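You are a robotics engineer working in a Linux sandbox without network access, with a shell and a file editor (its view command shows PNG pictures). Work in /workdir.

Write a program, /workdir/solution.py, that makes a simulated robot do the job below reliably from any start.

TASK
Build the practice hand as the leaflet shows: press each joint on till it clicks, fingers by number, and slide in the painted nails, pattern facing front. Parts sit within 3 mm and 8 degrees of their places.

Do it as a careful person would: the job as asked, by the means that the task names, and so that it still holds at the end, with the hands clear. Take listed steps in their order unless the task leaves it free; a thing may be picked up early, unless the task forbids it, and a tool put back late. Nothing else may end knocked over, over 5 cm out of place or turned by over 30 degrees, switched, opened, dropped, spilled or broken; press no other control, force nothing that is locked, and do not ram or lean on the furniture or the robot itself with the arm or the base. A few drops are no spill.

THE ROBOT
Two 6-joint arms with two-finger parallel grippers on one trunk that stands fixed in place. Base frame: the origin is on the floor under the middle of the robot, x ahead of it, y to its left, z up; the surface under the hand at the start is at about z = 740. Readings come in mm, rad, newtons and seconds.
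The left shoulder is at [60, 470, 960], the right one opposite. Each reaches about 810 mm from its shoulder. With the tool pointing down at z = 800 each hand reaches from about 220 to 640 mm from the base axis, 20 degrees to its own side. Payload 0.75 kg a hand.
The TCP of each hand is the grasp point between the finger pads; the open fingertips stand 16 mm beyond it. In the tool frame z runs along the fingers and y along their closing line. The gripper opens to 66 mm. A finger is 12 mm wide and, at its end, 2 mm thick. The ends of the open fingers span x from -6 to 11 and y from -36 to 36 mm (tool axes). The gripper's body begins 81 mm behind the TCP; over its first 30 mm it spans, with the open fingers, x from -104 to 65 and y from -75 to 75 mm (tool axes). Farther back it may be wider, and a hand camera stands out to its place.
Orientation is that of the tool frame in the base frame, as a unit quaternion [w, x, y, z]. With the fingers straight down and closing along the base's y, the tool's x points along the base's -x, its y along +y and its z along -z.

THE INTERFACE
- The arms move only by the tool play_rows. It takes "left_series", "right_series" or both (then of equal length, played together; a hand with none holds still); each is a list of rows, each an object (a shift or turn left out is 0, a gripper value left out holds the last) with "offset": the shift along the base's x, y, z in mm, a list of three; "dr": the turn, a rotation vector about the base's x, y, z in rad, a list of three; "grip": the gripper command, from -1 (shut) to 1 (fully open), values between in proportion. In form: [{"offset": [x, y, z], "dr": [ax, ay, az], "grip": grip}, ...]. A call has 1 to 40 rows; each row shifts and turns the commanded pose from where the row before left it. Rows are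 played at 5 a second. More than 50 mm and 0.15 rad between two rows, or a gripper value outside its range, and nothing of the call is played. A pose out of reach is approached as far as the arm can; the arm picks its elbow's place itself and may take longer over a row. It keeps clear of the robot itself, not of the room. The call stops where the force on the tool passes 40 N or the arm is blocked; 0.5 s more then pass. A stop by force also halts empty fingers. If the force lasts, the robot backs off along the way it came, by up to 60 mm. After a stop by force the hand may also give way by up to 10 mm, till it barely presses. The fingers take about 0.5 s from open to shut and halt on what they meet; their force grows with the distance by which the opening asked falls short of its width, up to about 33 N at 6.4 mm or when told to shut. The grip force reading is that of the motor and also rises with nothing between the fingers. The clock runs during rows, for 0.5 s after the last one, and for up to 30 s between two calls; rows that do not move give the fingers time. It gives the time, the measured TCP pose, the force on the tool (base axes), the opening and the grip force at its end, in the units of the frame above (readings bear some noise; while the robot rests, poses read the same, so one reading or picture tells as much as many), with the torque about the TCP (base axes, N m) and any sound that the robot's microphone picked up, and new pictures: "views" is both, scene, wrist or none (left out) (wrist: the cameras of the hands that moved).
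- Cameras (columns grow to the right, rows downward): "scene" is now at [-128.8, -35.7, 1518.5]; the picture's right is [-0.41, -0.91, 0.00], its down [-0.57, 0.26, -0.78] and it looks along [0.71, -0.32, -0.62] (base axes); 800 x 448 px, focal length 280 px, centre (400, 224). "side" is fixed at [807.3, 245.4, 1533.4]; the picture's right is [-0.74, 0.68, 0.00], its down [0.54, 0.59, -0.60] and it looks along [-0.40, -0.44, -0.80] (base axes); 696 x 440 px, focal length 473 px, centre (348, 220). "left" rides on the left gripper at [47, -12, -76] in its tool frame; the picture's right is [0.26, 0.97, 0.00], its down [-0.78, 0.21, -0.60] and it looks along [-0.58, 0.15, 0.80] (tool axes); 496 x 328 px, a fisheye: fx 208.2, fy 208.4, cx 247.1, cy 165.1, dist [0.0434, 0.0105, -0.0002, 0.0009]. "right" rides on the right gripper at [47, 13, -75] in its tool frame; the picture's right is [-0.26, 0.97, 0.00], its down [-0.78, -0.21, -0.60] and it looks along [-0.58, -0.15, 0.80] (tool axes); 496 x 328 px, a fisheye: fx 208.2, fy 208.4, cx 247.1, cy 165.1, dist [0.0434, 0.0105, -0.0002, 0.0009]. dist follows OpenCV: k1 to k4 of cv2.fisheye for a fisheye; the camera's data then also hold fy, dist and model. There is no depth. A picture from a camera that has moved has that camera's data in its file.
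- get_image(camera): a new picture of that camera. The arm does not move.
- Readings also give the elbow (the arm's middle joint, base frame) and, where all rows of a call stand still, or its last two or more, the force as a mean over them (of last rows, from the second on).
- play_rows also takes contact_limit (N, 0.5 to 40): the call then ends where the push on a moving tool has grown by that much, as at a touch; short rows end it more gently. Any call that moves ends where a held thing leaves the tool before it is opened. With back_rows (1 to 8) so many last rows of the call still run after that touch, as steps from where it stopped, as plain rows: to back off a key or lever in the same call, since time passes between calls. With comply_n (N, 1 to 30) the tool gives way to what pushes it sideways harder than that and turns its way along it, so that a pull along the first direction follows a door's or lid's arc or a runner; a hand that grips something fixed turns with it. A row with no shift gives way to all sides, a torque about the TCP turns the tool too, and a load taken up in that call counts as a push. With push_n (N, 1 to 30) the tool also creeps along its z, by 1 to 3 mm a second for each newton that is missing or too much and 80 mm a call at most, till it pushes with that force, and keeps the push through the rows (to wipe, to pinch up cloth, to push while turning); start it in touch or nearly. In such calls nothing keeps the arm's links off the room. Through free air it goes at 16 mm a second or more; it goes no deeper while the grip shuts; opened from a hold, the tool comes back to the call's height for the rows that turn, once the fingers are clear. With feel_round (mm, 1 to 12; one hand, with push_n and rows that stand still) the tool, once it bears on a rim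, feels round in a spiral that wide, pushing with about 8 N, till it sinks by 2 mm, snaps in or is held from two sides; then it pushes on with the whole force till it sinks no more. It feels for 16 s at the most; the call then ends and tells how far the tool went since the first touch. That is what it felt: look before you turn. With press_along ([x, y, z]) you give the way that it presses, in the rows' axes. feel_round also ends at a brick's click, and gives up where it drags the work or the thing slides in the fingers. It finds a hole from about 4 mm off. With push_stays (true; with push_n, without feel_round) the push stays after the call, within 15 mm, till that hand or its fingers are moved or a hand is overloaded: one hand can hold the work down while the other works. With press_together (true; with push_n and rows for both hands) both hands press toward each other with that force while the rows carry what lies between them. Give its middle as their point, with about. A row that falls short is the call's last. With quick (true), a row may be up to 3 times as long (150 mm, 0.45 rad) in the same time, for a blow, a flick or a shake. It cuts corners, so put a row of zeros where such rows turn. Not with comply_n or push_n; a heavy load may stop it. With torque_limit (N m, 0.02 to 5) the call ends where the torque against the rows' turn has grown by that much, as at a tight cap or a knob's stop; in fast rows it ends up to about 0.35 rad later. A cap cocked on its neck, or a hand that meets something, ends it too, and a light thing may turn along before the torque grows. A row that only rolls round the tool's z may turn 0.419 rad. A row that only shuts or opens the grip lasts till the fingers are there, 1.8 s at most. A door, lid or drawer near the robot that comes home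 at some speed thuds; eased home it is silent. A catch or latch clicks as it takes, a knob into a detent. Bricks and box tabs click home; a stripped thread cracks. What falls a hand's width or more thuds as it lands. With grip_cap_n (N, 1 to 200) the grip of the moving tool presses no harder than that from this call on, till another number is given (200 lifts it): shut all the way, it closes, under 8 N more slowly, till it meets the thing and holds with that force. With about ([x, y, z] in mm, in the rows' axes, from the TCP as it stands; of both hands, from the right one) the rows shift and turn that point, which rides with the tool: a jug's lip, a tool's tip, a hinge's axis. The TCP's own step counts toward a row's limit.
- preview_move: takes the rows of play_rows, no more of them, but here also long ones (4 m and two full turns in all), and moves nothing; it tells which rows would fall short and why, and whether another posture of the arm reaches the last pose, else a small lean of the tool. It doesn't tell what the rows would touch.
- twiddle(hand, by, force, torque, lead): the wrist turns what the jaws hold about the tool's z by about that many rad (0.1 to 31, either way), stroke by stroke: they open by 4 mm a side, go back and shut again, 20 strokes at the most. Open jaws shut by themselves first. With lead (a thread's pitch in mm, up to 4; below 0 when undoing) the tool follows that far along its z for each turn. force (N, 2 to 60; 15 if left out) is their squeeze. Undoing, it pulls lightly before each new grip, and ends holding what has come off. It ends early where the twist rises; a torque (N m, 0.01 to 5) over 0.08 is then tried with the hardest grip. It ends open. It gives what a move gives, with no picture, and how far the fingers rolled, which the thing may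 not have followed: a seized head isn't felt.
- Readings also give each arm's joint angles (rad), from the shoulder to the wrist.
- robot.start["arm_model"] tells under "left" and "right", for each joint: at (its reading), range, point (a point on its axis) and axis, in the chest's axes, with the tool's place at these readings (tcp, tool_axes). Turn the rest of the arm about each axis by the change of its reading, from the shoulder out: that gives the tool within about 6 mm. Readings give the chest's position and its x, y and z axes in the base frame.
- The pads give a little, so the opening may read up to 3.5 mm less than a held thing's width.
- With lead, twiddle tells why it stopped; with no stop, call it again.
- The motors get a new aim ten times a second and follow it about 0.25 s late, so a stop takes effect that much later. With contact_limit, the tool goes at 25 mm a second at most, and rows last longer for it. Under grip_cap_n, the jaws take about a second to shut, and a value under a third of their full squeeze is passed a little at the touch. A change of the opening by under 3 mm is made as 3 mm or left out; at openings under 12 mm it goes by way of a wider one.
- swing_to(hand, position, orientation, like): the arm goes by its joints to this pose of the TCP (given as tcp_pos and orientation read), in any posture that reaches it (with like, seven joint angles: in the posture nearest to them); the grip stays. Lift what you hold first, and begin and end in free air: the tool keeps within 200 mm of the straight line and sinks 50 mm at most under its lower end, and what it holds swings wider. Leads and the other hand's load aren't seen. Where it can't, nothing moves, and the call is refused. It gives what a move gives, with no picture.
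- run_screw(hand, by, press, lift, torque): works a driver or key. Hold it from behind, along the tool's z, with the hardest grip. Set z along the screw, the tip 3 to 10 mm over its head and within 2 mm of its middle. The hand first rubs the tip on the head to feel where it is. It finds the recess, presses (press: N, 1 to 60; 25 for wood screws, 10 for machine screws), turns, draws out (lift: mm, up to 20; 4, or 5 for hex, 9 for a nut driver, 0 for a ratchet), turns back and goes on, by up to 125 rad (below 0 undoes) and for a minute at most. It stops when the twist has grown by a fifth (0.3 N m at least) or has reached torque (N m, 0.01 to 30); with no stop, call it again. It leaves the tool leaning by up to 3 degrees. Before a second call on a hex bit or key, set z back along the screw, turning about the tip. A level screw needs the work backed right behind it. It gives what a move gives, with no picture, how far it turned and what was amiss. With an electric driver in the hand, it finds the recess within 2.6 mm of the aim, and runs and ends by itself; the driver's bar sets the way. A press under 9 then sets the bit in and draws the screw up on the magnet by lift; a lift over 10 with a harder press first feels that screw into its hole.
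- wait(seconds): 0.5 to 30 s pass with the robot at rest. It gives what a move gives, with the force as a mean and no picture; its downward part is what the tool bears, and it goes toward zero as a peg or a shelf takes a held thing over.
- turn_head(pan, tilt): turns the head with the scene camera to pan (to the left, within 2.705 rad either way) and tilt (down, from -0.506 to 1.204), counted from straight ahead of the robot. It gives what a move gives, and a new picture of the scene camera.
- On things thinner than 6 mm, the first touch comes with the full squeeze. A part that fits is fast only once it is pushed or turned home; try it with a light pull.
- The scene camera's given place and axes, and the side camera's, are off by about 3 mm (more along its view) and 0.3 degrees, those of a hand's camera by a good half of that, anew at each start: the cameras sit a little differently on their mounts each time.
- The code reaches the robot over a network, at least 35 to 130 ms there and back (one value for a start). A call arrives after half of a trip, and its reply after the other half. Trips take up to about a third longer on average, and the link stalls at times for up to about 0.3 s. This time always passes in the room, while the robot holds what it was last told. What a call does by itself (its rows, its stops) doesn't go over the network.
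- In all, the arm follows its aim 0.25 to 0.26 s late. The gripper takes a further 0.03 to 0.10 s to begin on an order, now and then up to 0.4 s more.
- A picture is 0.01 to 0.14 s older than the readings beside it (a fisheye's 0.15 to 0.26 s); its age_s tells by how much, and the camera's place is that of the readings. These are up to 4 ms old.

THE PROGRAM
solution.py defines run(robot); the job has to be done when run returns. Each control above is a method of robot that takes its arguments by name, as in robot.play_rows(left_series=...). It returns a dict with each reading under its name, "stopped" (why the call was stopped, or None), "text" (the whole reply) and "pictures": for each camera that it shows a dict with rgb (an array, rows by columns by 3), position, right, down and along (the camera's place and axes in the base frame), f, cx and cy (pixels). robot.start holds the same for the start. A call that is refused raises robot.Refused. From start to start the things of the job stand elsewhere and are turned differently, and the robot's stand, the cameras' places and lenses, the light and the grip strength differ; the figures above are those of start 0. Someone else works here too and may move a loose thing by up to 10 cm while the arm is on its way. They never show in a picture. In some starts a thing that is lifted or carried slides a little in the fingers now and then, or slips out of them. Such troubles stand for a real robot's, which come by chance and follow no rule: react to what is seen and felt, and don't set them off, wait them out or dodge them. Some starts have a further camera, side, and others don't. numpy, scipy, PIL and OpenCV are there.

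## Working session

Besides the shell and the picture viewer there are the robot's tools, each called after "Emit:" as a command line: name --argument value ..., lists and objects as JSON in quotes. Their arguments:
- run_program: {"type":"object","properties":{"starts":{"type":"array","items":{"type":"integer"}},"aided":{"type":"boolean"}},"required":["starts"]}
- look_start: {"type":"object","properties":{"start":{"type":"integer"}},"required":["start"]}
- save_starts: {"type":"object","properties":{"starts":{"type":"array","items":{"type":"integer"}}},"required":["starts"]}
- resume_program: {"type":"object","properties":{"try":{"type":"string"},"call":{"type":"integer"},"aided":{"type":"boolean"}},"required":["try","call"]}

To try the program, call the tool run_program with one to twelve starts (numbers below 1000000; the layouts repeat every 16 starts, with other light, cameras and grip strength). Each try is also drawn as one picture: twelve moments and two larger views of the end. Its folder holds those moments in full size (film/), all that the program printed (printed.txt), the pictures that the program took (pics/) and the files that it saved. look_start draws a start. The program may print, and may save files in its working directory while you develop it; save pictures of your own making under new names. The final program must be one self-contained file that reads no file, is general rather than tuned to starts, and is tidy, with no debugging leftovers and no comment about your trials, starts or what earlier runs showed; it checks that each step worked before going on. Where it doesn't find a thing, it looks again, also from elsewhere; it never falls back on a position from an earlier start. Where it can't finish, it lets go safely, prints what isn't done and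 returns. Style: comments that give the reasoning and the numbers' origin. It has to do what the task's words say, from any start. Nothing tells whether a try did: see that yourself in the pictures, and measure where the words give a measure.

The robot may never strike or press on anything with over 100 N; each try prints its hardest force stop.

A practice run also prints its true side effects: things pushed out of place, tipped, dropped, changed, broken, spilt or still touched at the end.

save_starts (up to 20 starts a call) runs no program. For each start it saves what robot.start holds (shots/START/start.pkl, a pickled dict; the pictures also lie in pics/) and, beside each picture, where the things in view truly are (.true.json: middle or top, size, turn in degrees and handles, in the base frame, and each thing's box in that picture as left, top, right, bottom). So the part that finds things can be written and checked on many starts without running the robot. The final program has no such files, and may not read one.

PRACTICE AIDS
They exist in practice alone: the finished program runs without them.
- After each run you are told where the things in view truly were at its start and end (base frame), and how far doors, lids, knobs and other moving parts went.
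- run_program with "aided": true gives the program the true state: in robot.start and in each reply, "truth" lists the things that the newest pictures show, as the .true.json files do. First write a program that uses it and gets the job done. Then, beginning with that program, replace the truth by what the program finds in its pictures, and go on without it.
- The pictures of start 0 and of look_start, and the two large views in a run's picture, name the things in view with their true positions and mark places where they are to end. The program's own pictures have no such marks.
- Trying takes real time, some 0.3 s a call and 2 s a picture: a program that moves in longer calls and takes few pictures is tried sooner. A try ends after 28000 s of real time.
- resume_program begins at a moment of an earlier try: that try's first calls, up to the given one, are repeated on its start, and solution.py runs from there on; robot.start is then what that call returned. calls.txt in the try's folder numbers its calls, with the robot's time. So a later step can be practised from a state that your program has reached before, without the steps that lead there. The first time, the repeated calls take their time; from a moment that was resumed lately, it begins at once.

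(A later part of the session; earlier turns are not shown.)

```bash
cd /workdir; cat src/f_parts.py; cat src/e_clearance.py
```

```text
# ---------------------------------------------------------------- parts and their grasps

PAD_MIDDLE = 3.5    # of the pointed pads, along the tool's x
JAW_ROOM = 9.       # the jaws open by so much more than a part's width
# pose: of the tool in the part's axes; risk: the cost of holding the part so; pressing: that of pressing it on so;
# makeshift: above 0, the cost of a grasp in which a lying part may turn, good only for moving it;
# pinch: 1 where the ends of the jaws are to rest on the ground.
GRASP = np.dtype([('pose', float, (4, 4))] + [(name, float) for name in (
    'width', 'opening', 'risk', 'pressing', 'makeshift', 'pinch')])
TILTS = (0, 15, 30, 37, 45, 52, 60, 75, 90, 105, 120, 135)
AROUND = np.arange(0, 360, 15)


def grasp_family(width, azimuths, tilts, heights, depths, x=0., risk=0.):
    """Grasps across a part's axis; depth is how far along the jaws the axis lies.

    Pressing wants the camera on the low side, where it sees the joint, and a deep, low, steep grip.
    """
    azimuth, tilt, roll, height, depth = grid(azimuths, tilts, (0, 180), heights, depths)
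    grasps = np.zeros(len(tilt), GRASP)
    grasps['pose'] = shift(x, 0, height) @ leaning(azimuth, tilt, roll) @ shift(-PAD_MIDDLE, 0, -depth)
    cost = ((tilt - 25) / 40) ** 2 + roll * tilt / 3000 + (depth - min(depths)) / 8 + (height - min(heights)) / 40
    grasps['pressing'] = np.where(tilt < 90, cost, np.inf)
    grasps['width'], grasps['opening'], grasps['risk'] = width, min(width + JAW_ROOM, OPEN), risk
    return grasps


def makeshift_grasps(part):
    """Grasps from above with the very ends of the jaws, to get a lying finger or tip out of a tight place."""
    across = grid((0, -15, 15, -30, 30, -45, 45), np.linspace(7, part.trunk - 7, 4), (0,))
    by_ends = grid((-70, 70, 90), (part.length / 2,), (-4, 0, 4))
    askew, along, aside = np.hstack([across, by_ends])
    k, flip, pitch, lean, room = grid(np.arange(len(askew)), (0, 180), np.arange(-60, 61, 10), (0, -12, 12), (JAW_ROOM, 5))
    askew, along, aside = rad(askew[k]), along[k], aside[k]
    pose = part.world()
    heading = np.arctan2(pose[Y, Z], pose[X, Z])
    tools = (shift(*(pose[:3, 3] + np.outer(along, pose[:3, Z])).T) @ turn(Z, heading + askew + rad(flip))
             @ turn(X, rad(lean)) @ shift(x=aside) @ leaning(0, pitch) @ shift(-PAD_MIDDLE, 0, -13))
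    sine, cosine = np.abs(np.sin(askew)), np.cos(askew) + 1e-3
    grasps = np.zeros(len(k), GRASP)
    grasps['pose'], grasps['pressing'] = inv(pose) @ tools, np.inf
    grasps['width'] = np.round(np.minimum((18 + 10 * sine) / cosine, part.length * sine + 18 * cosine))
    grasps['opening'] = grasps['width'] + room
    grasps['makeshift'] = (0.1 + sine + np.abs(aside) / 8 + (JAW_ROOM - room) / 4 + np.abs(lean) / 40
                           + np.abs(along - part.trunk / 2) / 40 + (pitch / 100) ** 2)
    return grasps[grasps['opening'] <= OPEN]


def pinches():
    """Grasps of a fallen nail by its edges or, just to move it, by its ends.

    It is only 2 mm high, so both jaws have to touch the ground; their ends are 12 mm wide.
    """
    face, spin, pitch = grid((-90, 90), (0, 90, 180, 270), (-32, -25, -18, -10, 0, 10, 18, 25, 32))
    by_ends = spin % 180 == 0
    grasps = np.zeros(len(face), GRASP)
    grasps['pose'] = (shift(z=np.where(by_ends, 19, 29)) @ turn(X, rad(face)) @ turn(Z, rad(spin)) @ shift(z=-0.9)
                      @ leaning(0, pitch) @ shift(-PAD_MIDDLE - 6 * np.sign(pitch), 0, -16))
    camera_high, downward = grasps['pose'][:, Z, X] > 0, -grasps['pose'][:, Z, Z]    # once the nail is upright
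    grasps['pressing'] = np.where(downward > 0.15, 1.5 * camera_high + 1 - downward, np.inf)
    grasps['width'], grasps['pinch'], grasps['risk'] = np.where(by_ends, 38, 12), 1, 1.5 + (pitch / 25) ** 4 / 2
    grasps['opening'] = grasps['width'] + JAW_ROOM
    return grasps


def shapes_of(kind, number):
    if kind in ('finger', 'nail'):
        return {'finger': finger_shapes, 'nail': nail_shapes}[kind](number)
    return {'cuff': cuff_shapes, 'palm': palm_shapes, 'tip': tip_shapes}[kind]()


@functools.lru_cache(None)
def grasps_of(kind, length):
    if kind == 'cuff':
        families = [grasp_family(41.3, (0, 180), TILTS, (13,), (8,)),
                    grasp_family(57.1, (90, 270), TILTS, (13,), (8,), risk=0.4)]
    elif kind == 'palm':
        families = [grasp_family(27.5, (0, 180), TILTS[:7], (68,), (4,), x, risk=abs(x) / 20) for x in (-25, 0, 25)]
    elif kind == 'nail':
        families = [grasp_family(2, (0, 180), TILTS[:8] + (68, 85), (32,), (10,)), pinches()]
    else:
        families = [grasp_family(18.3, AROUND, TILTS, (14, 20) if length < 40 else (14, 22, length - 18), (5, 11))]
    grasps = np.concatenate(families)
    if kind == 'tip':    # it is squarish, and may roll toward its flats unseen as the jaws shut
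        off_flats = np.abs(2 * grasps['pose'][:, X, Y] * grasps['pose'][:, Y, Y])
        grasps['pressing'] += 3 * off_flats
        grasps['risk'] += 0.4 * off_flats
    if kind == 'palm':    # the only part that is large enough to reach the hand or its camera
        hand = np.vstack([hand_points(OPEN)[1], (47, 0, -70)])
        solids = Frame(None, None, palm_shapes()).solids
        room = [min(solid.distance(apply(pose, hand)).min() for solid in solids) for pose in grasps['pose']]
        grasps = grasps[np.array(room) > 10]
    return grasps


class Part(Frame):
    """A part of the kit, wherever it is."""

    def __init__(self, kind, number=0):
        super().__init__(np.eye(4), None, shapes_of(kind, number))
        self.kind, self.number = kind, number
        self.name = kind + (' %d' % number if number else '')
        self.paint = {'cuff': 'green', 'nail': COLOUR.get(number)}.get(kind, 'skin')
        self.round = kind in ('finger', 'tip')
        self.length = max(solid.points[:, Z].max() for solid in self.solids)
        self.trunk = self.length - PEG_HEIGHT * (kind in ('finger', 'palm'))
        self.grasps = grasps_of(kind, self.length)
        self.grasp = None     # the one it is held by
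        self.shunned = []     # poses of the tool, in its axes, that have failed
        self.made_for = 0     # the finger that a tip has been felt to belong to
        self.refused = []     # the fingers that it has not fitted
        self.fetched = False
        self.troubles = 0     # since it was last taken
        self.losses = 0       # how often it has gone missing
        self.last_seen = None

    def middle(self):
        return apply(self.world(), (0, 0, self.trunk / 2))

    def lying(self):
        return abs(self.world()[Z, Z]) < 0.7

    def settle(self):
        """A fallen nail's roll is hard to see; it is taken to have none, and to lie flat unless it is clearly propped up."""
        if self.kind == 'nail' and self.lying():
            across, front, along = self.pose[Z, :3]
            middle = shift(z=self.trunk / 2)
            flat = middle @ turn(X, np.arctan(along / front) * (abs(along) < 0.08)) @ inv(middle)
            self.pose = self.pose @ turn(Z, -np.arctan(across / front)) @ flat

    def in_jaws(self, pose):
        """What is known of its pose in the jaws: it can't move across them, and a flat nail can only swing."""
        askew = 1.2 if self.kind == 'nail' and not self.grasp['pinch'] else 4
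        rolling = np.diag([0, 0, 0, 0, 0, rad(6) ** 2 * self.round])
        return np.linalg.inv(np.linalg.inv(spread((1.5, 0.5, 1.5), (askew, 5, askew), pose)) + rolling)

    def revise_grasp(self):
        """If it has turned or slid in the jaws, that is its grasp from now on."""
        off = untwist(self.pose @ self.grasp['pose'][0])
        if norm(off[:3]) > 4 or norm(off[3:]) > rad(8):
            self.grasp['pose'], self.home = inv(self.pose), self.pose
            self.grasp['pressing'] += norm(off[:3]) / 5 + 3 * norm(off[3:]) if norm(off[3:]) < 0.5 else np.inf

    def rests(self):
        """How it can rest on a level top at the origin: standing, face down and face up."""
        lying = turn(X, np.pi / 2) @ shift(z=-self.trunk / 2)
        height = max(solid.points[:, Y].max() for solid in self.solids)
        return [np.eye(4), shift(z=height) @ lying, shift(z=height) @ turn(Y, np.pi) @ lying]

    def lookalikes(self):
        """Turns about its middle after which it looks much the same."""
        middle = shift(z=self.trunk / 2)
        turns = [turn(axis, np.pi) for axis in (Z, X, Y)]
        if self.round:
            turns += list(turn(Z, rad([-135, -90, -50, -25, 25, 50, 90, 135])))
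        return [middle @ some @ inv(middle) for some in turns]


def grips(arm, part, grasp):
    """Whether the shut jaws are as far apart as they would be with the part between them."""
    if grasp['makeshift'][0]:
        return arm.width > 12
    return max(0.3, grasp['width'][0] - 4) < arm.width < grasp['width'][0] + 4


# ---------------------------------------------------------------- choosing grasps

REGRASP = 2.5    # the cost of putting a part down and taking it anew


def holding_cost(arm, places, grasps, relief, coarse=False):
    """For each pose of a part and each grasp, the cost of taking or leaving it there: by joints and room."""
    upward = np.einsum('pi,gij->pgj', places[:, Z, :3], grasps['pose'][:, :3, :3])    # in the tool's axes
    unfit = (np.abs(places[:, Z, Z, None]) > 0.7) & (grasps['makeshift'] > 0)
    # Slanting jaws would tip a standing part, and past 17 degrees the lower one can't get under a lying one.
    place, grasp = np.nonzero((np.abs(upward[..., Y]) < 0.3) & (upward[..., Z] < -0.05) & ~unfit)
    costs = np.full(upward.shape[:2], np.inf)
    if len(place):
        tools = shift(z=2.5 * grasps['pinch'][grasp]) @ places[place] @ grasps['pose'][grasp]
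        left = spare(arm.joints_for(tools))
        if not coarse:
            left = np.minimum(left, spare(arm.joints_for(shift(z=45) @ tools)) + 0.05)
        for opening in np.unique(grasps['opening']):
            these = (left > 0) & (grasps['opening'][grasp] == opening)
            costs[place[these], grasp[these]] = (1.5 * np.clip(1 - left[these] / 0.25, 0, 1) ** 2
                                                 + relief.cost(tools[these], opening, coarse))
    return costs + 8 * upward[..., Y] ** 2 + grasps['risk']


def pressing_cost(arm, seat, grasps, relief):
    """The same for pressing a part on; a nearly straight elbow moves in jerks, and at such a wrist the force readings go wild."""
    costs = grasps['pressing'].copy()
    some = np.isfinite(costs)
    if some.any():
        q, above = (arm.joints_for(shift(z=up) @ seat @ grasps['pose'][some]) for up in (0, 35))
        costs[some] += (holding_cost(arm, seat[None], grasps[some], relief)[0] + 2 * np.clip(1.1 - q[:, 2], 0, 1)
                        + 4 * np.clip(0.85 - above[:, 2], 0, 1) + 4 * np.clip(0.6 - q[:, 4], 0, 1))
    return costs


def taking_cost(arms, part, grasps, relief):
    """For each arm and grasp, the cost of taking a part where it is."""
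    costs = np.array([holding_cost(arm, part.world()[None], grasps, relief)[0] for arm in arms]) + grasps['makeshift']
    if not part.lying():
        costs[:, grasps['pinch'] > 0] = np.inf
    for pose in part.shunned:
        off = untwist(inv(pose) @ grasps['pose'])
        costs += 1.5 * ((norm(off[:, :3], axis=1) < 20) & (norm(off[:, 3:], axis=1) < 0.35))
    return costs


def tightness(arms, part, relief):
    """The cost of the easiest way to get hold of a part."""
    cost = taking_cost(arms, part, part.grasps, relief).min()
    if cost > 1 and part.round and part.lying():
        cost = min(cost, taking_cost(arms, part, makeshift_grasps(part), relief).min())
    return cost


class Plan:
    """The cheapest way to bring a part to its seat, by way of the given resting poses, each with its toll, if need be.

    Unless it is due, the part is only brought as far as the first of these.
    """

    def __init__(self, arms, part, seat, rests, relief, due=True):
        self.arms, self.part, self.seat, self.relief, self.due = arms, part, seat, relief, due
        self.rests, self.tolls = np.reshape([pose for pose, _ in rests], (-1, 4, 4)), np.array([toll for _, toll in rests])
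        self.pressing = np.array([pressing_cost(arm, seat, part.grasps, relief) for arm in arms])

    def resting_cost(self, arm, rests, grasps, coarse=False):
        costs = holding_cost(arm, shift(z=2) @ rests, grasps, self.relief, coarse)
        if self.part.kind == 'nail':    # it has to be fitted into its upright rests
            for k in np.nonzero(rests[:, Z, Z] > 0.7)[0]:
                costs[k] = pressing_cost(arm, rests[k], grasps, self.relief)
        return costs

    def by_rests(self):
        """The cost from each resting pose on, and from each grasp by way of one; with up to three regrasps."""
        resting = np.array([self.resting_cost(arm, self.rests, self.part.grasps, True) for arm in self.arms])
        onward = np.inf
        taking = np.where((self.rests[:, Z, Z, None] > 0.7) & (self.part.grasps['pinch'] > 0), np.inf, resting)
        for _ in range(3):
            values = REGRASP + self.tolls + (taking + np.minimum(self.pressing, onward)[:, None]).min((0, 2))
            onward = (resting + values[:, None]).min(1, initial=np.inf)
        return values, onward

    def first_grasp(self):
        """Cost, arm and grasp for taking the part where it is."""
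        grasps = self.part.grasps
        taking = taking_cost(self.arms, self.part, grasps, self.relief)
        total = taking + (self.pressing if self.due else np.inf)
        if total.min() > REGRASP + 0.5:
            total = np.minimum(total, taking + self.by_rests[1])
        if total.min() > 2 * REGRASP + 1 and self.part.round and self.part.lying():
            makeshift = makeshift_grasps(self.part)
            taking = taking_cost(self.arms, self.part, makeshift, self.relief)
            grasps, total = np.r_[grasps, makeshift], np.c_[total, taking + 2 * REGRASP + 1]
        arm, grasp = np.unravel_index(total.argmin(), total.shape)
        return total.min(), self.arms[arm], grasps[grasp:grasp + 1].copy()

    def destination(self, arm, grasp):
        """Where to bring the part as it lies in the jaws: the seat, a resting pose or nowhere."""
        direct = pressing_cost(arm, self.seat, grasp, self.relief)[0] if self.due else np.inf
        if direct <= REGRASP + self.pressing.min() + 1 < np.inf:
            return self.seat
        rests, values = self.rests, np.minimum(self.by_rests[0], 50)
        total = self.resting_cost(arm, rests, grasp)[:, 0] + values
        if self.part.round and not np.isfinite(total).any():    # as a last resort it is laid down rolled to one side
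            lying, rolls = np.abs(rests[:, Z, Z]) < 0.7, turn(Z, rad(np.arange(15, 180, 15)))
            rests, values = (rests[lying, None] @ rolls).reshape(-1, 4, 4), np.repeat(values[lying], len(rolls))
            total = self.resting_cost(arm, rests, grasp)[:, 0] + values + 5 - 2 * np.abs(rests[:, Z, Y])
        least = total.min(initial=np.inf)
        if np.isfinite(min(direct, least)):
            return self.seat if direct <= least else rests[total.argmin()]


# ---------------------------------------------------------------- keeping clear

# The hand behind its jaws, in tool axes: rail, camera mount, housing and wrist. The rail is as
# the robot's description gives it; the corners of the next two were felt by touching the table.
HAND_BODY = [block(*box, 'robot') for box in ((-40, 40, -75, 75, -111, -81), (30, 65, -32, 32, -115, -85),
                                              (-104, -40, -25, 25, -145, -96), (-36, 36, -36, 36, -235, -111))]
FOREARM_BODY = block(-35, 35, -35, 35, -FOREARM, 0, 'robot')
FOREARM_POINTS = FOREARM_BODY.cloud(30)
# Grades of room: beside and under the jaws, beside and under the rest (mm), and the cost of having no more.
GRADES = ((6, 2, 20, 12, 0.), (3.5, 2, 13, 8, 0.3), (2, 1.5, 8, 5, 1.), (0.8, 0.5, 5, 3, 3.), (0, 0, 3, 2, 6.))


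@functools.lru_cache(None)
def hand_points(opening, coarse=False):
    """Points on the jaws and on the rest of the hand."""
    jaws = [solid.cloud(pitch * (5 if coarse else 1)) + [0, side * opening / 2, 0]
            for side in (1, -1) for solid, pitch in zip(jaw_shapes(side), (6, 2.5))]
    jaws += [solid.points + [0, side * opening / 2, 0] for side in (1, -1) for solid in jaw_shapes(side)]
    body = [solid.cloud(40 if coarse else 10) for solid in HAND_BODY] + [solid.points for solid in HAND_BODY]
    return np.vstack(jaws), np.vstack(body)


@functools.lru_cache(None)
def arm_points():
    """Points on hand and forearm, close enough together to leave no holes in a relief."""
    return np.vstack([solid.cloud(5) for solid in HAND_BODY]), FOREARM_BODY.cloud(5)


def arm_cloud(arm):
    hand, forearm = arm_points()
    return np.vstack([apply(arm.tool.pose, hand), apply(links(arm.hand, arm.q)[2], forearm)]
                     + [apply(jaw.world(), jaw.cloud(3)) for jaw in arm.jaws])


class Relief:
    """The height of all that a hand has to keep off, on a grid.

    What is clear of it at one height is clear all the way up, so hands come and go from above.
    """
    CELL, CORNER, SIZE = 1.5, np.array([-50., -700.]), (700, 930)

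    def __init__(self, floor, clouds=()):
        self.tops = {0: floor.astype(np.float32)}
        for points in clouds:
            np.maximum.at(self.tops[0].ravel(), self.cells(points), points[:, Z].astype(np.float32))

    @classmethod
    def places(cls):
        rows, columns = grid(*map(np.arange, cls.SIZE))
        return (np.c_[rows, columns] + 0.5) * cls.CELL + cls.CORNER

    def cells(self, points):
        row, column = (np.clip((points[..., k] - self.CORNER[k]) / self.CELL, 0, self.SIZE[k] - 1).astype(np.int32)
                       for k in (X, Y))
        return row * self.SIZE[1] + column

    def top(self, beside):
        """The highest thing within so many mm of each cell."""
        if beside not in self.tops:
            steps = np.arange(-int(beside / self.CELL + 0.5), int(beside / self.CELL + 0.5) + 1) * self.CELL
            self.tops[beside] = cv2.dilate(self.tops[0], np.uint8(np.hypot(steps, steps[:, None]) <= beside + 0.75))
        return self.tops[beside].ravel()

    def gaps(self, poses, points, besides):
        """For each margin and pose, the least height of points that ride with the pose."""
        found = [np.zeros((len(besides), 0))]
        for first in range(0, len(poses), 500):
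            some = poses[first:first + 500].astype(np.float32)
            placed = points.astype(np.float32) @ np.swapaxes(some[:, :3, :3], 1, 2) + some[:, None, :3, 3]
            cells = self.cells(placed)
            found.append([(placed[..., Z] - self.top(beside)[cells]).min(1) for beside in besides])
        return np.hstack(found)

    def cost(self, poses, opening, coarse=False):
        """The cost of each pose of the tool by its grade of room."""
        beside_jaws, under_jaws, beside_body, under_body, costs = np.array(GRADES).T
        if coarse:    # few points need wide margins
            beside_jaws, beside_body = [12] * len(GRADES), [20] * len(GRADES)
        jaws, body = hand_points(opening, coarse)
        clear = ((self.gaps(poses, jaws, beside_jaws) >= under_jaws[:, None])
                 & (self.gaps(poses, body, beside_body) >= under_body[:, None]))
        return np.where(clear, costs[:, None], np.inf).min(0)


class NoWay(Trouble):
    """Nothing has moved, as no way was found."""


def way_to(arm, pose, relief, load, at_least=0.):
    """Joint angles for going up, and for going across and down to over a pose, as low as is safe but at_least so high.

    load holds the points of what the hand carries; an empty hand opens once it is up.
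    """
    points = np.vstack(hand_points(round(arm.width) if len(load) else OPEN, True) + (load,))
    margin = 13    # long moves arrive up to 8 mm off

    def room(q):
        q = np.asarray(q)
        forearm = relief.gaps(links(arm.hand, q)[2], FOREARM_POINTS, [margin])[0]
        return np.minimum(relief.gaps(arm.pose_at(q), points, [margin])[0], forearm)

    def limited(q):
        return np.clip(q, LOWEST - 0.12, HIGHEST + 0.12)

    def bent(q, detour):
        """The aim lies over the arm, and over a raised arm that is out of reach sooner."""
        return limited(q + detour + np.eye(6)[2] * max(0, 0.85 - q[2] - detour[2]) * detour.any())

    def rise(start, least):
        """Up till the hand is clear, and as straight as the joints allow; the elbow stays well bent if it is."""
        longest = np.clip(norm(apply(start, (0, 0, -HAND)) - shoulder(arm.hand)), 584, 594)
        q = arm.joints_for(shift(z=least + np.arange(0, 200, 10.)) @ start, longest)
        q = limited(q[:max(1, int(np.cumprod(spare(q) > -0.3).sum()))])
        clear = np.nonzero(room(q) >= margin)[0]
        return q[:clear[0] + 1] if len(clear) else q

    up, down = rise(arm.tool.pose, 0), rise(pose, at_least)
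    up = up - up[0] + arm.q
    # Turning joint 2 back lifts the whole arm; bending joint 3 as well draws it in.
    detours = [np.array([0, -back, bend, 0, 0, 0]) for back, bend in (
        (0, 0), (0.1, 0), (0.22, 0), (0.35, 0.25), (0.5, 0.2), (0.7, 0.6), (1, 0.8))]
    best, best_room = None, 3.
    for a, b in sorted(itertools.product(detours, detours), key=lambda pair: norm(pair[0]) + norm(pair[1])):
        corners = [up[-1], bent(up[-1], a), bent(down[-1], b), down[-1]]
        steps = np.vstack([np.linspace(p, q, int(np.abs(q - p).max() / 0.04) + 2) for p, q in zip(corners, corners[1:])])
        least = room(steps).min()
        if least > best_room:
            best, best_room = corners, least
        if least >= min(margin, room([up[-1], down[-1]]).min()) - 2:
            break
    if best is None:
        raise NoWay('there is no clear way for the %s hand' % arm.hand)
    return list(up[1:]), [q for q, before in zip(best[1:], best) if norm(q - before) > 0]
```

```bash
cd /workdir; cat src/g_finding.py
```

```text
# ---------------------------------------------------------------- finding things

TABLE = 740.    # from the robot's description
FOUND = 0.55    # a thing is where it is thought to be if this share of its outline lies on edges


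def find_board(view, board, stand):
    """Places the board where its four sides and its stand are darker inside than outside; tells if it fits there."""
    pitch = 5.
    x, y = grid(np.arange(150, 900, pitch), np.arange(-700, 700, pitch))
    pixels = view.pixels(np.c_[x, y, np.full(len(x), TABLE + BOARD_THICKNESS)]).astype(np.float32).reshape(150, -1, 2)
    light = np.log(10 + cv2.remap(view.image.mean(2), pixels, None, cv2.INTER_LINEAR, borderMode=cv2.BORDER_REPLICATE))
    u, v = grid(*[np.arange(-70, 71) * pitch] * 2)
    in_reach = (np.abs(x - 500) < 200) & (np.abs(y) < 300)    # of both hands
    best = (-np.inf,)
    for yaw in rad(np.arange(-130, -49, 2.5)):
        along, across, _ = apply(turn(Z, -yaw), np.c_[u, v, 0 * u]).T
        rims = [(np.hypot(u, v) - 58, True)] + [rim for sign in (1, -1) for rim in (
            (sign * along - 300, np.abs(across) < 105), (sign * across - 105, np.abs(along) < 300))]
        score = 0
        for outside, span in rims:
            light_band, dark_band = (span & (np.abs(outside - middle) < 8) for middle in (8, -8))
            kernel = light_band / light_band.sum() - dark_band / dark_band.sum()
            score += np.minimum(cv2.filter2D(light, -1, kernel.reshape(141, 141)), 0.3).ravel() * in_reach
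        best = max(best, (score.max(), x[score.argmax()], y[score.argmax()], yaw))
    board.pose = shift(best[1], best[2], TABLE + BOARD_THICKNESS) @ turn(Z, best[3])
    return Fit([view], [board, stand], {board: sliding(10, 5)}, (4, 3, 2)).share() > FOUND


class Sight(View):
    """A view that is kept to find things in: its camera and the jaws stay where they were."""
    STRIDE = 2    # px between the rays that tell what is hidden

    def __init__(self, view, fixtures, jaws, tints):
        vars(self).update(vars(view))
        self.frame = Frame(view.frame.world())
        self.fixtures = self.bodies = fixtures + [Frame(jaw.world(), None, jaw.shapes) for jaw in jaws]
        self.size = self.image[::self.STRIDE, ::self.STRIDE].shape[:2]
        pixels = self.STRIDE * np.stack(grid(*map(np.arange, self.size))[::-1], 1).astype(float)
        self.beams = self.rays(pixels)
        self.depth, paint, _ = self.cast(self.beams)
        self.depth[~self.inside(pixels) | self.grown(paint == INK['robot'], 3)] = 0
        # The board's own colour tells the tint of light and camera; tints holds that of its first pictures.
        self.hue = hue_of(cv2.GaussianBlur(self.image, (0, 0), 0.8))
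        on_board = self.hue[::self.STRIDE, ::self.STRIDE].reshape(-1, 2)[(paint == INK['board']) & (self.depth > 0)]
        if len(tints) < 5 and len(on_board) > 300:
            tints.append(np.median(on_board, axis=0) - HUES['board'])
        self.tint = np.median(tints, axis=0) if tints else self.tint
        self.hue -= self.tint

    def grown(self, mask, by):
        return cv2.dilate(np.uint8(mask).reshape(self.size), np.ones((2 * by + 1,) * 2)).ravel() > 0

    def covered(self, bodies):
        return self.grown(self.cast(self.beams, bodies)[2] >= 0, 1)

    def sample(self, points):
        """For points in space: the hue seen there, the ray's number and a weight, which is 0 where hidden."""
        local = apply(inv(self.frame.world()), points)
        distance = norm(local, axis=1)
        column, row = np.clip(np.round(self.project(local)), 0, np.array(self.image.shape[1::-1]) - 1).astype(int).T
        beam = row // self.STRIDE * self.size[1] + column // self.STRIDE
        weight = (self.depth[beam] > distance - 3) * (local[:, Z] > 0) * np.minimum(self.focal[0] / distance, 1)
        return self.hue[row, column], beam, weight.astype(np.float32)


def ground(board, places):
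    """The height of board or table at some places."""
    local = apply(inv(board.world()), np.c_[places, np.zeros(len(places))])
    return TABLE + BOARD_THICKNESS * (np.abs(local[:, :2]) < (300, 105)).all(1)


def clutter(sights, board, parts):
    """The height of what else stands on the table, for the cells of a relief.

    A column rises till some sight looks through it at something with about the table's hue.
    """
    places = Relief.places().reshape(Relief.SIZE + (2,))[2::5, 2::5]
    size, places = places.shape[:2], places.reshape(-1, 2)
    plain = []
    for sight in sights:
        hues = cv2.blur(sight.hue, (3, 3))[::sight.STRIDE, ::sight.STRIDE]
        coloured = sight.grown(norm(hues - HUES['table'], axis=2) > 0.11, 1)    # where two colours meet, they blend to grey
        plain.append(~coloured & ~sight.covered(parts))
    off_kit = np.min([norm(places - part.middle()[:2], axis=1) - part.length / 2 for part in parts], 0)
    rising, tops = np.nonzero((ground(board, places) == TABLE) & (off_kit > 12))[0], np.full(len(places), TABLE)
    for z in TABLE + np.arange(4, 115, 6):
        samples = [sight.sample(np.c_[places[rising], np.full(len(rising), z)]) for sight in sights]
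        rising = rising[sum(weight * mask[beam] for (_, beam, weight), mask in zip(samples, plain)) < 0.45]
        tops[rising] = z + 8
    tops = cv2.morphologyEx(tops.reshape(size), cv2.MORPH_OPEN, np.ones((3, 3)))
    return np.kron(cv2.dilate(tops, np.ones((3, 3))), np.ones((5, 5)))


def nails_in_rack(sights, board):
    """The number of the nail in each slot, by colour; the one without a colour is the thumb's."""
    x, z = grid((-3, 0, 3), (18, 24, 30))
    votes = np.zeros((len(RACK_SLOTS), 6))
    for sight, (k, slot) in itertools.product(sights, enumerate(RACK_SLOTS)):
        hues, _, weight = sight.sample(apply(board.world(), np.c_[x, 0 * x, z] + slot))
        votes[k, 2:] += [weight @ shows(hues, HUES[COLOUR[n]]) for n in (2, 3, 4, 5)]
    return max(itertools.permutations(COLOUR), key=lambda order: votes[range(5), order].sum())


def leeway(pose, mm, degrees, propped):
    """What is known of a resting part; a lying one may be propped up on something by so many mm."""
    if abs(pose[Z, Z]) > 0.7:
        return spread((mm, mm, 0.5), (1, 1, degrees), pose)
    return spread((mm, mm, propped), degrees, pose)


def holder_under(board, place):
    """The pose of the keyed holder that is at a place, if there is one."""
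    return next((pose for pose in board.world() @ shift(*np.transpose(HOLDERS)) if norm(pose[:3, 3] - place) < 5), None)


def fit_guess(views, part, pose, prior, reaches=(6, 4, 3, 2), search=0):
    """Fits a part from a guess. The camera of a kept sight may be a millimetre off, which mustn't count against it."""
    part.pose = pose
    cameras = {view.frame: view.frame.pose for view in views if isinstance(view, Sight)}
    fit = Fit(views, [part], {part: prior, **dict.fromkeys(cameras, spread(0.7, 0.01))}, reaches, search)
    for camera, was in cameras.items():
        camera.pose = was
    return fit


class Search:
    """Looks for loose parts of one paint: first where all sights agree on its colour, then by their outlines."""
    CELL, YAWS = 2., rad(np.arange(0, 360, 10))
    LEVELS, SWELL = (8., 24., 40.), 0    # heights over the ground at which colours are compared; mm added to a part
    DEMANDS = 0.7, 0.55                  # labels and pegs break up the paint, so less is asked in the end

    def __init__(self, sights, board, stand, known, paint):
        self.sights, self.board, self.stand, self.known, self.paint = sights, board, stand, list(known), paint
        axes = np.arange(230, 800, self.CELL), np.arange(-520, 420, self.CELL)    # the table within reach
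        self.size, self.places = tuple(map(len, axes)), np.stack(grid(*axes), 1)
        self.ground = self.heights()
        points = np.vstack([np.c_[self.places, self.ground + level] for level in self.LEVELS])
        self.samples = [self.sample(sight, points) for sight in sights]
        self.spent = np.zeros(len(points), bool)
        self.explain(self.known)

    def heights(self):
        return ground(self.board, self.places) + 17 * (norm(self.places - self.stand.world()[:2, 3], axis=1) < 55)

    def sample(self, sight, points):
        hues, beam, weight = sight.sample(points)
        return shows(hues, HUES[self.paint]), beam, weight

    def explain(self, parts):
        """What these parts cover in the pictures says nothing about others."""
        for sight, (_, beam, weight) in zip(self.sights, self.samples):
            weight[sight.covered(parts)[beam]] = 0

    def stencil(self, part, pose):
        """The cells that a resting part fills, level by level."""
        steps = np.arange(-(part.length // 4 + 22), part.length // 4 + 23) * self.CELL
        z, x, y = grid(self.LEVELS, steps, steps)
        points = apply(inv(pose), np.c_[x, y, z])
        filled = np.zeros(len(points), bool)
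        for solid in part.solids:
            near = np.nonzero(norm(points - solid.middle, axis=1) < solid.radius)[0]
            filled[near] |= (solid.distance(points[near]) < self.SWELL) & (solid.paint == part.solids[0].paint)
        return filled.reshape(len(self.LEVELS), len(steps), -1).astype(np.float32)

    def guesses(self, stencils, demand):
        """Parts and poses whose stencils fit the best spot about equally well.

        A cell counts for a part where more than the share demand of the sights shows the paint.
        """
        agreed = sum(weight * (shown - demand) for shown, _, weight in self.samples) / (
            sum(weight for _, _, weight in self.samples) + 0.5)
        agreed = np.where(self.spent, -0.3, agreed).astype(np.float32).reshape((-1,) + self.size)
        scores = np.array([sum(cv2.filter2D(layer, -1, cells, borderType=cv2.BORDER_CONSTANT)
                               for layer, cells in zip(agreed, stencil) if cells.any()).ravel() / np.sqrt(stencil.sum())
                           for _, _, _, stencil in stencils])
        spot = self.places[scores.max(0).argmax()]
        near = np.nonzero(norm(self.places - spot, axis=1) < 12)[0]
        scores, best = scores[:, near], {}
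        for (part, rest, yaw, _), row in zip(stencils, scores):
            if row.max() > max(0.8, 0.75 * scores.max(), best.get((part, rest), (0,))[0]):
                best[part, rest] = row.max(), near[row.argmax()], yaw
        return spot, [(part, rest, cell, yaw) for (part, rest), (_, cell, yaw) in best.items()]

    def poses(self, part, rest, cell, yaw):
        """A blob doesn't tell which way round a part is, unless it stands on a keyed holder."""
        at = shift(*self.places[cell], self.ground[cell])
        if rest:
            return [at @ turn(Z, yaw + half) @ pose for half in (0, np.pi) for pose in part.rests()[1:]]
        if not part.round:
            return [at @ turn(Z, yaw + half) for half in (0, np.pi)]
        holder = holder_under(self.board, at[:3, 3])
        return at @ turn(Z, self.YAWS[::4]) if holder is None else [holder]

    def judge(self, part, pose):
        """Fits a guess to the nearest sights; its merit is the outline that is found less that which isn't."""
        part.parent, part.pose = None, pose
        for sight in self.sights:
            sight.bodies = sight.fixtures + self.known + [part]
        clear = [-sight.sample(part.middle()[None] + 3 * UP)[2][0] for sight in self.sights]
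        sights = [self.sights[k] for k in np.argsort(clear)[:7]]
        degrees = 8 if holder_under(self.board, pose[:3, 3]) is None else 2
        fit = fit_guess(sights, part, pose, leeway(pose, 3, degrees, 1.5), (5, 3, 2))
        return fit.merit(), fit.share(), part.pose

    def readings(self, guesses):
        """Merit, share and pose of the best fit of each part that a spot may be."""
        judged = [(*self.judge(part, pose), part) for part, *guess in guesses for pose in self.poses(part, *guess)]
        return {entry[3].name: entry[:3] for entry in sorted(judged, key=lambda entry: entry[0])}

    def rolled(self, part, pose):
        """A lying part may be rolled to one side, though it seldom is; face up, it would show its label or slot."""
        judged = [self.judge(part, pose @ turn(Z, roll)) for roll in rad(np.arange(0, 360, 45))]
        return max(judged, key=lambda entry: entry[0] + np.interp(entry[2][Z, Y], (-1, -0.85, 0.85, 1), (8, 0, 0, 25)))[2]

    def find(self, wanted):
        """Gives poses to the wanted parts that it finds and returns these.

        A thumb looks much like a tip, and fingers differ by 4 mm; so the spots are shared out once all are known.
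        """
        kinds, spots = {part.name: part for part in wanted}, []
        stencils = [(part, rest, yaw, self.stencil(part, turn(Z, yaw) @ part.rests()[rest]))
                    for part in kinds.values() for rest in (0, 1)
                    for yaw in self.YAWS[:36 if part.kind == 'palm' else 18 if rest or not part.round else 1]]
        for demand in np.repeat(self.DEMANDS, (len(wanted) + 1, 4)):
            spot, guesses = self.guesses(stencils, demand)
            if not guesses:
                continue
            readings = self.readings(guesses)
            self.told(spot, readings)    # DEV
            name, (_, share, pose) = max(readings.items(), key=lambda item: item[1][0])
            if share > FOUND:
                spots.append((readings, Frame(pose, None, kinds[name].shapes)))
                if len(spots) == len(wanted):
                    break
                self.known.append(spots[-1][1])
                self.explain(self.known[-1:])
            self.spent |= np.tile(norm(self.places - spot, axis=1) < (10 if share > 0.35 else 30), len(self.LEVELS))
        merits = np.reshape([[readings.get(part.name, (-300,))[0] for part in wanted] for readings, _ in spots],
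                            (-1, len(wanted)))
        self.merits = merits    # DEV
        found = []
        for row, column in zip(*linear_sum_assignment(merits, maximize=True)):
            (readings, stand_in), part = spots[row], wanted[column]
            _, share, pose = readings.get(part.name, (0, 0, None))
            if share > FOUND:
                self.known = [body for body in self.known if body is not stand_in]
                part.pose = self.rolled(part, pose) if part.round and abs(pose[Z, Z]) < 0.7 else pose
                self.known.append(part)
                found.append(part)
        return found

    def told(self, spot, judged): pass    # DEV


class NailSearch(Search):
    """The same for a nail: it lies flat, perhaps on the rack, unless it has dropped into a slot."""
    LEVELS, SWELL, DEMANDS = (1.,), 1., (0.45, 0.25)    # pattern and gloss hide much of its colour

    def within(self, frame, middle, half_size):
        local = apply(inv(frame.world()), np.c_[self.places, np.zeros(len(self.places))])
        return (np.abs(local[:, :2] - middle) < half_size).all(1)

    def heights(self):
        return super().heights() + 11.6 * self.within(self.board, (190, 63), (97, 10))

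    def sample(self, sight, points):
        if self.paint in HUES:
            return super().sample(sight, points)
        # The thumb's nail has no colour, but it is lighter than all round it but the rack, the stand's lettering and the leaflet.
        white = (self.within(self.board, (190, 63), (101, 14)) | self.within(self.stand, (0, -42), (20, 8))
                 | self.within(self.board, (0, 400), (600, 260)))
        hues, beam, weight = sight.sample(points)
        light = np.uint8(sight.image[::sight.STRIDE, ::sight.STRIDE].mean(2))
        lighter = (light > 1.08 * cv2.medianBlur(light, 21)).ravel()[beam]
        return lighter & (norm(hues, axis=1) < 0.12) & ~white, beam, weight

    def find(self, wanted):
        (nail,), last = wanted, wanted[0].pose
        slots = [self.board.pose @ shift(*slot) for slot in RACK_SLOTS] + [
            part.world() @ POCKET for part in self.known if part.kind == 'tip' and part.parent]
        for slot in slots:
            if norm(slot[:3, 3] - last[:3, 3]) < 35:
                merit, share, _ = self.judge(nail, slot @ turn(Z, np.pi * (slot[:3, Y] @ last[:3, Y] < 0)))
                if share > 0.62 and merit > 4:
                    return wanted
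        for solid in nail.solids:    # lying, the grey one catches the light
            solid.paint = INK[nail.paint.replace('grey', 'white')]
        if self.paint not in HUES:    # much else is light, and it can't have got far
            self.spent |= norm(self.places - last[:2, 3], axis=1) > 180
        found = super().find(wanted)
        nail.pose = nail.pose if found else last
        return found
```

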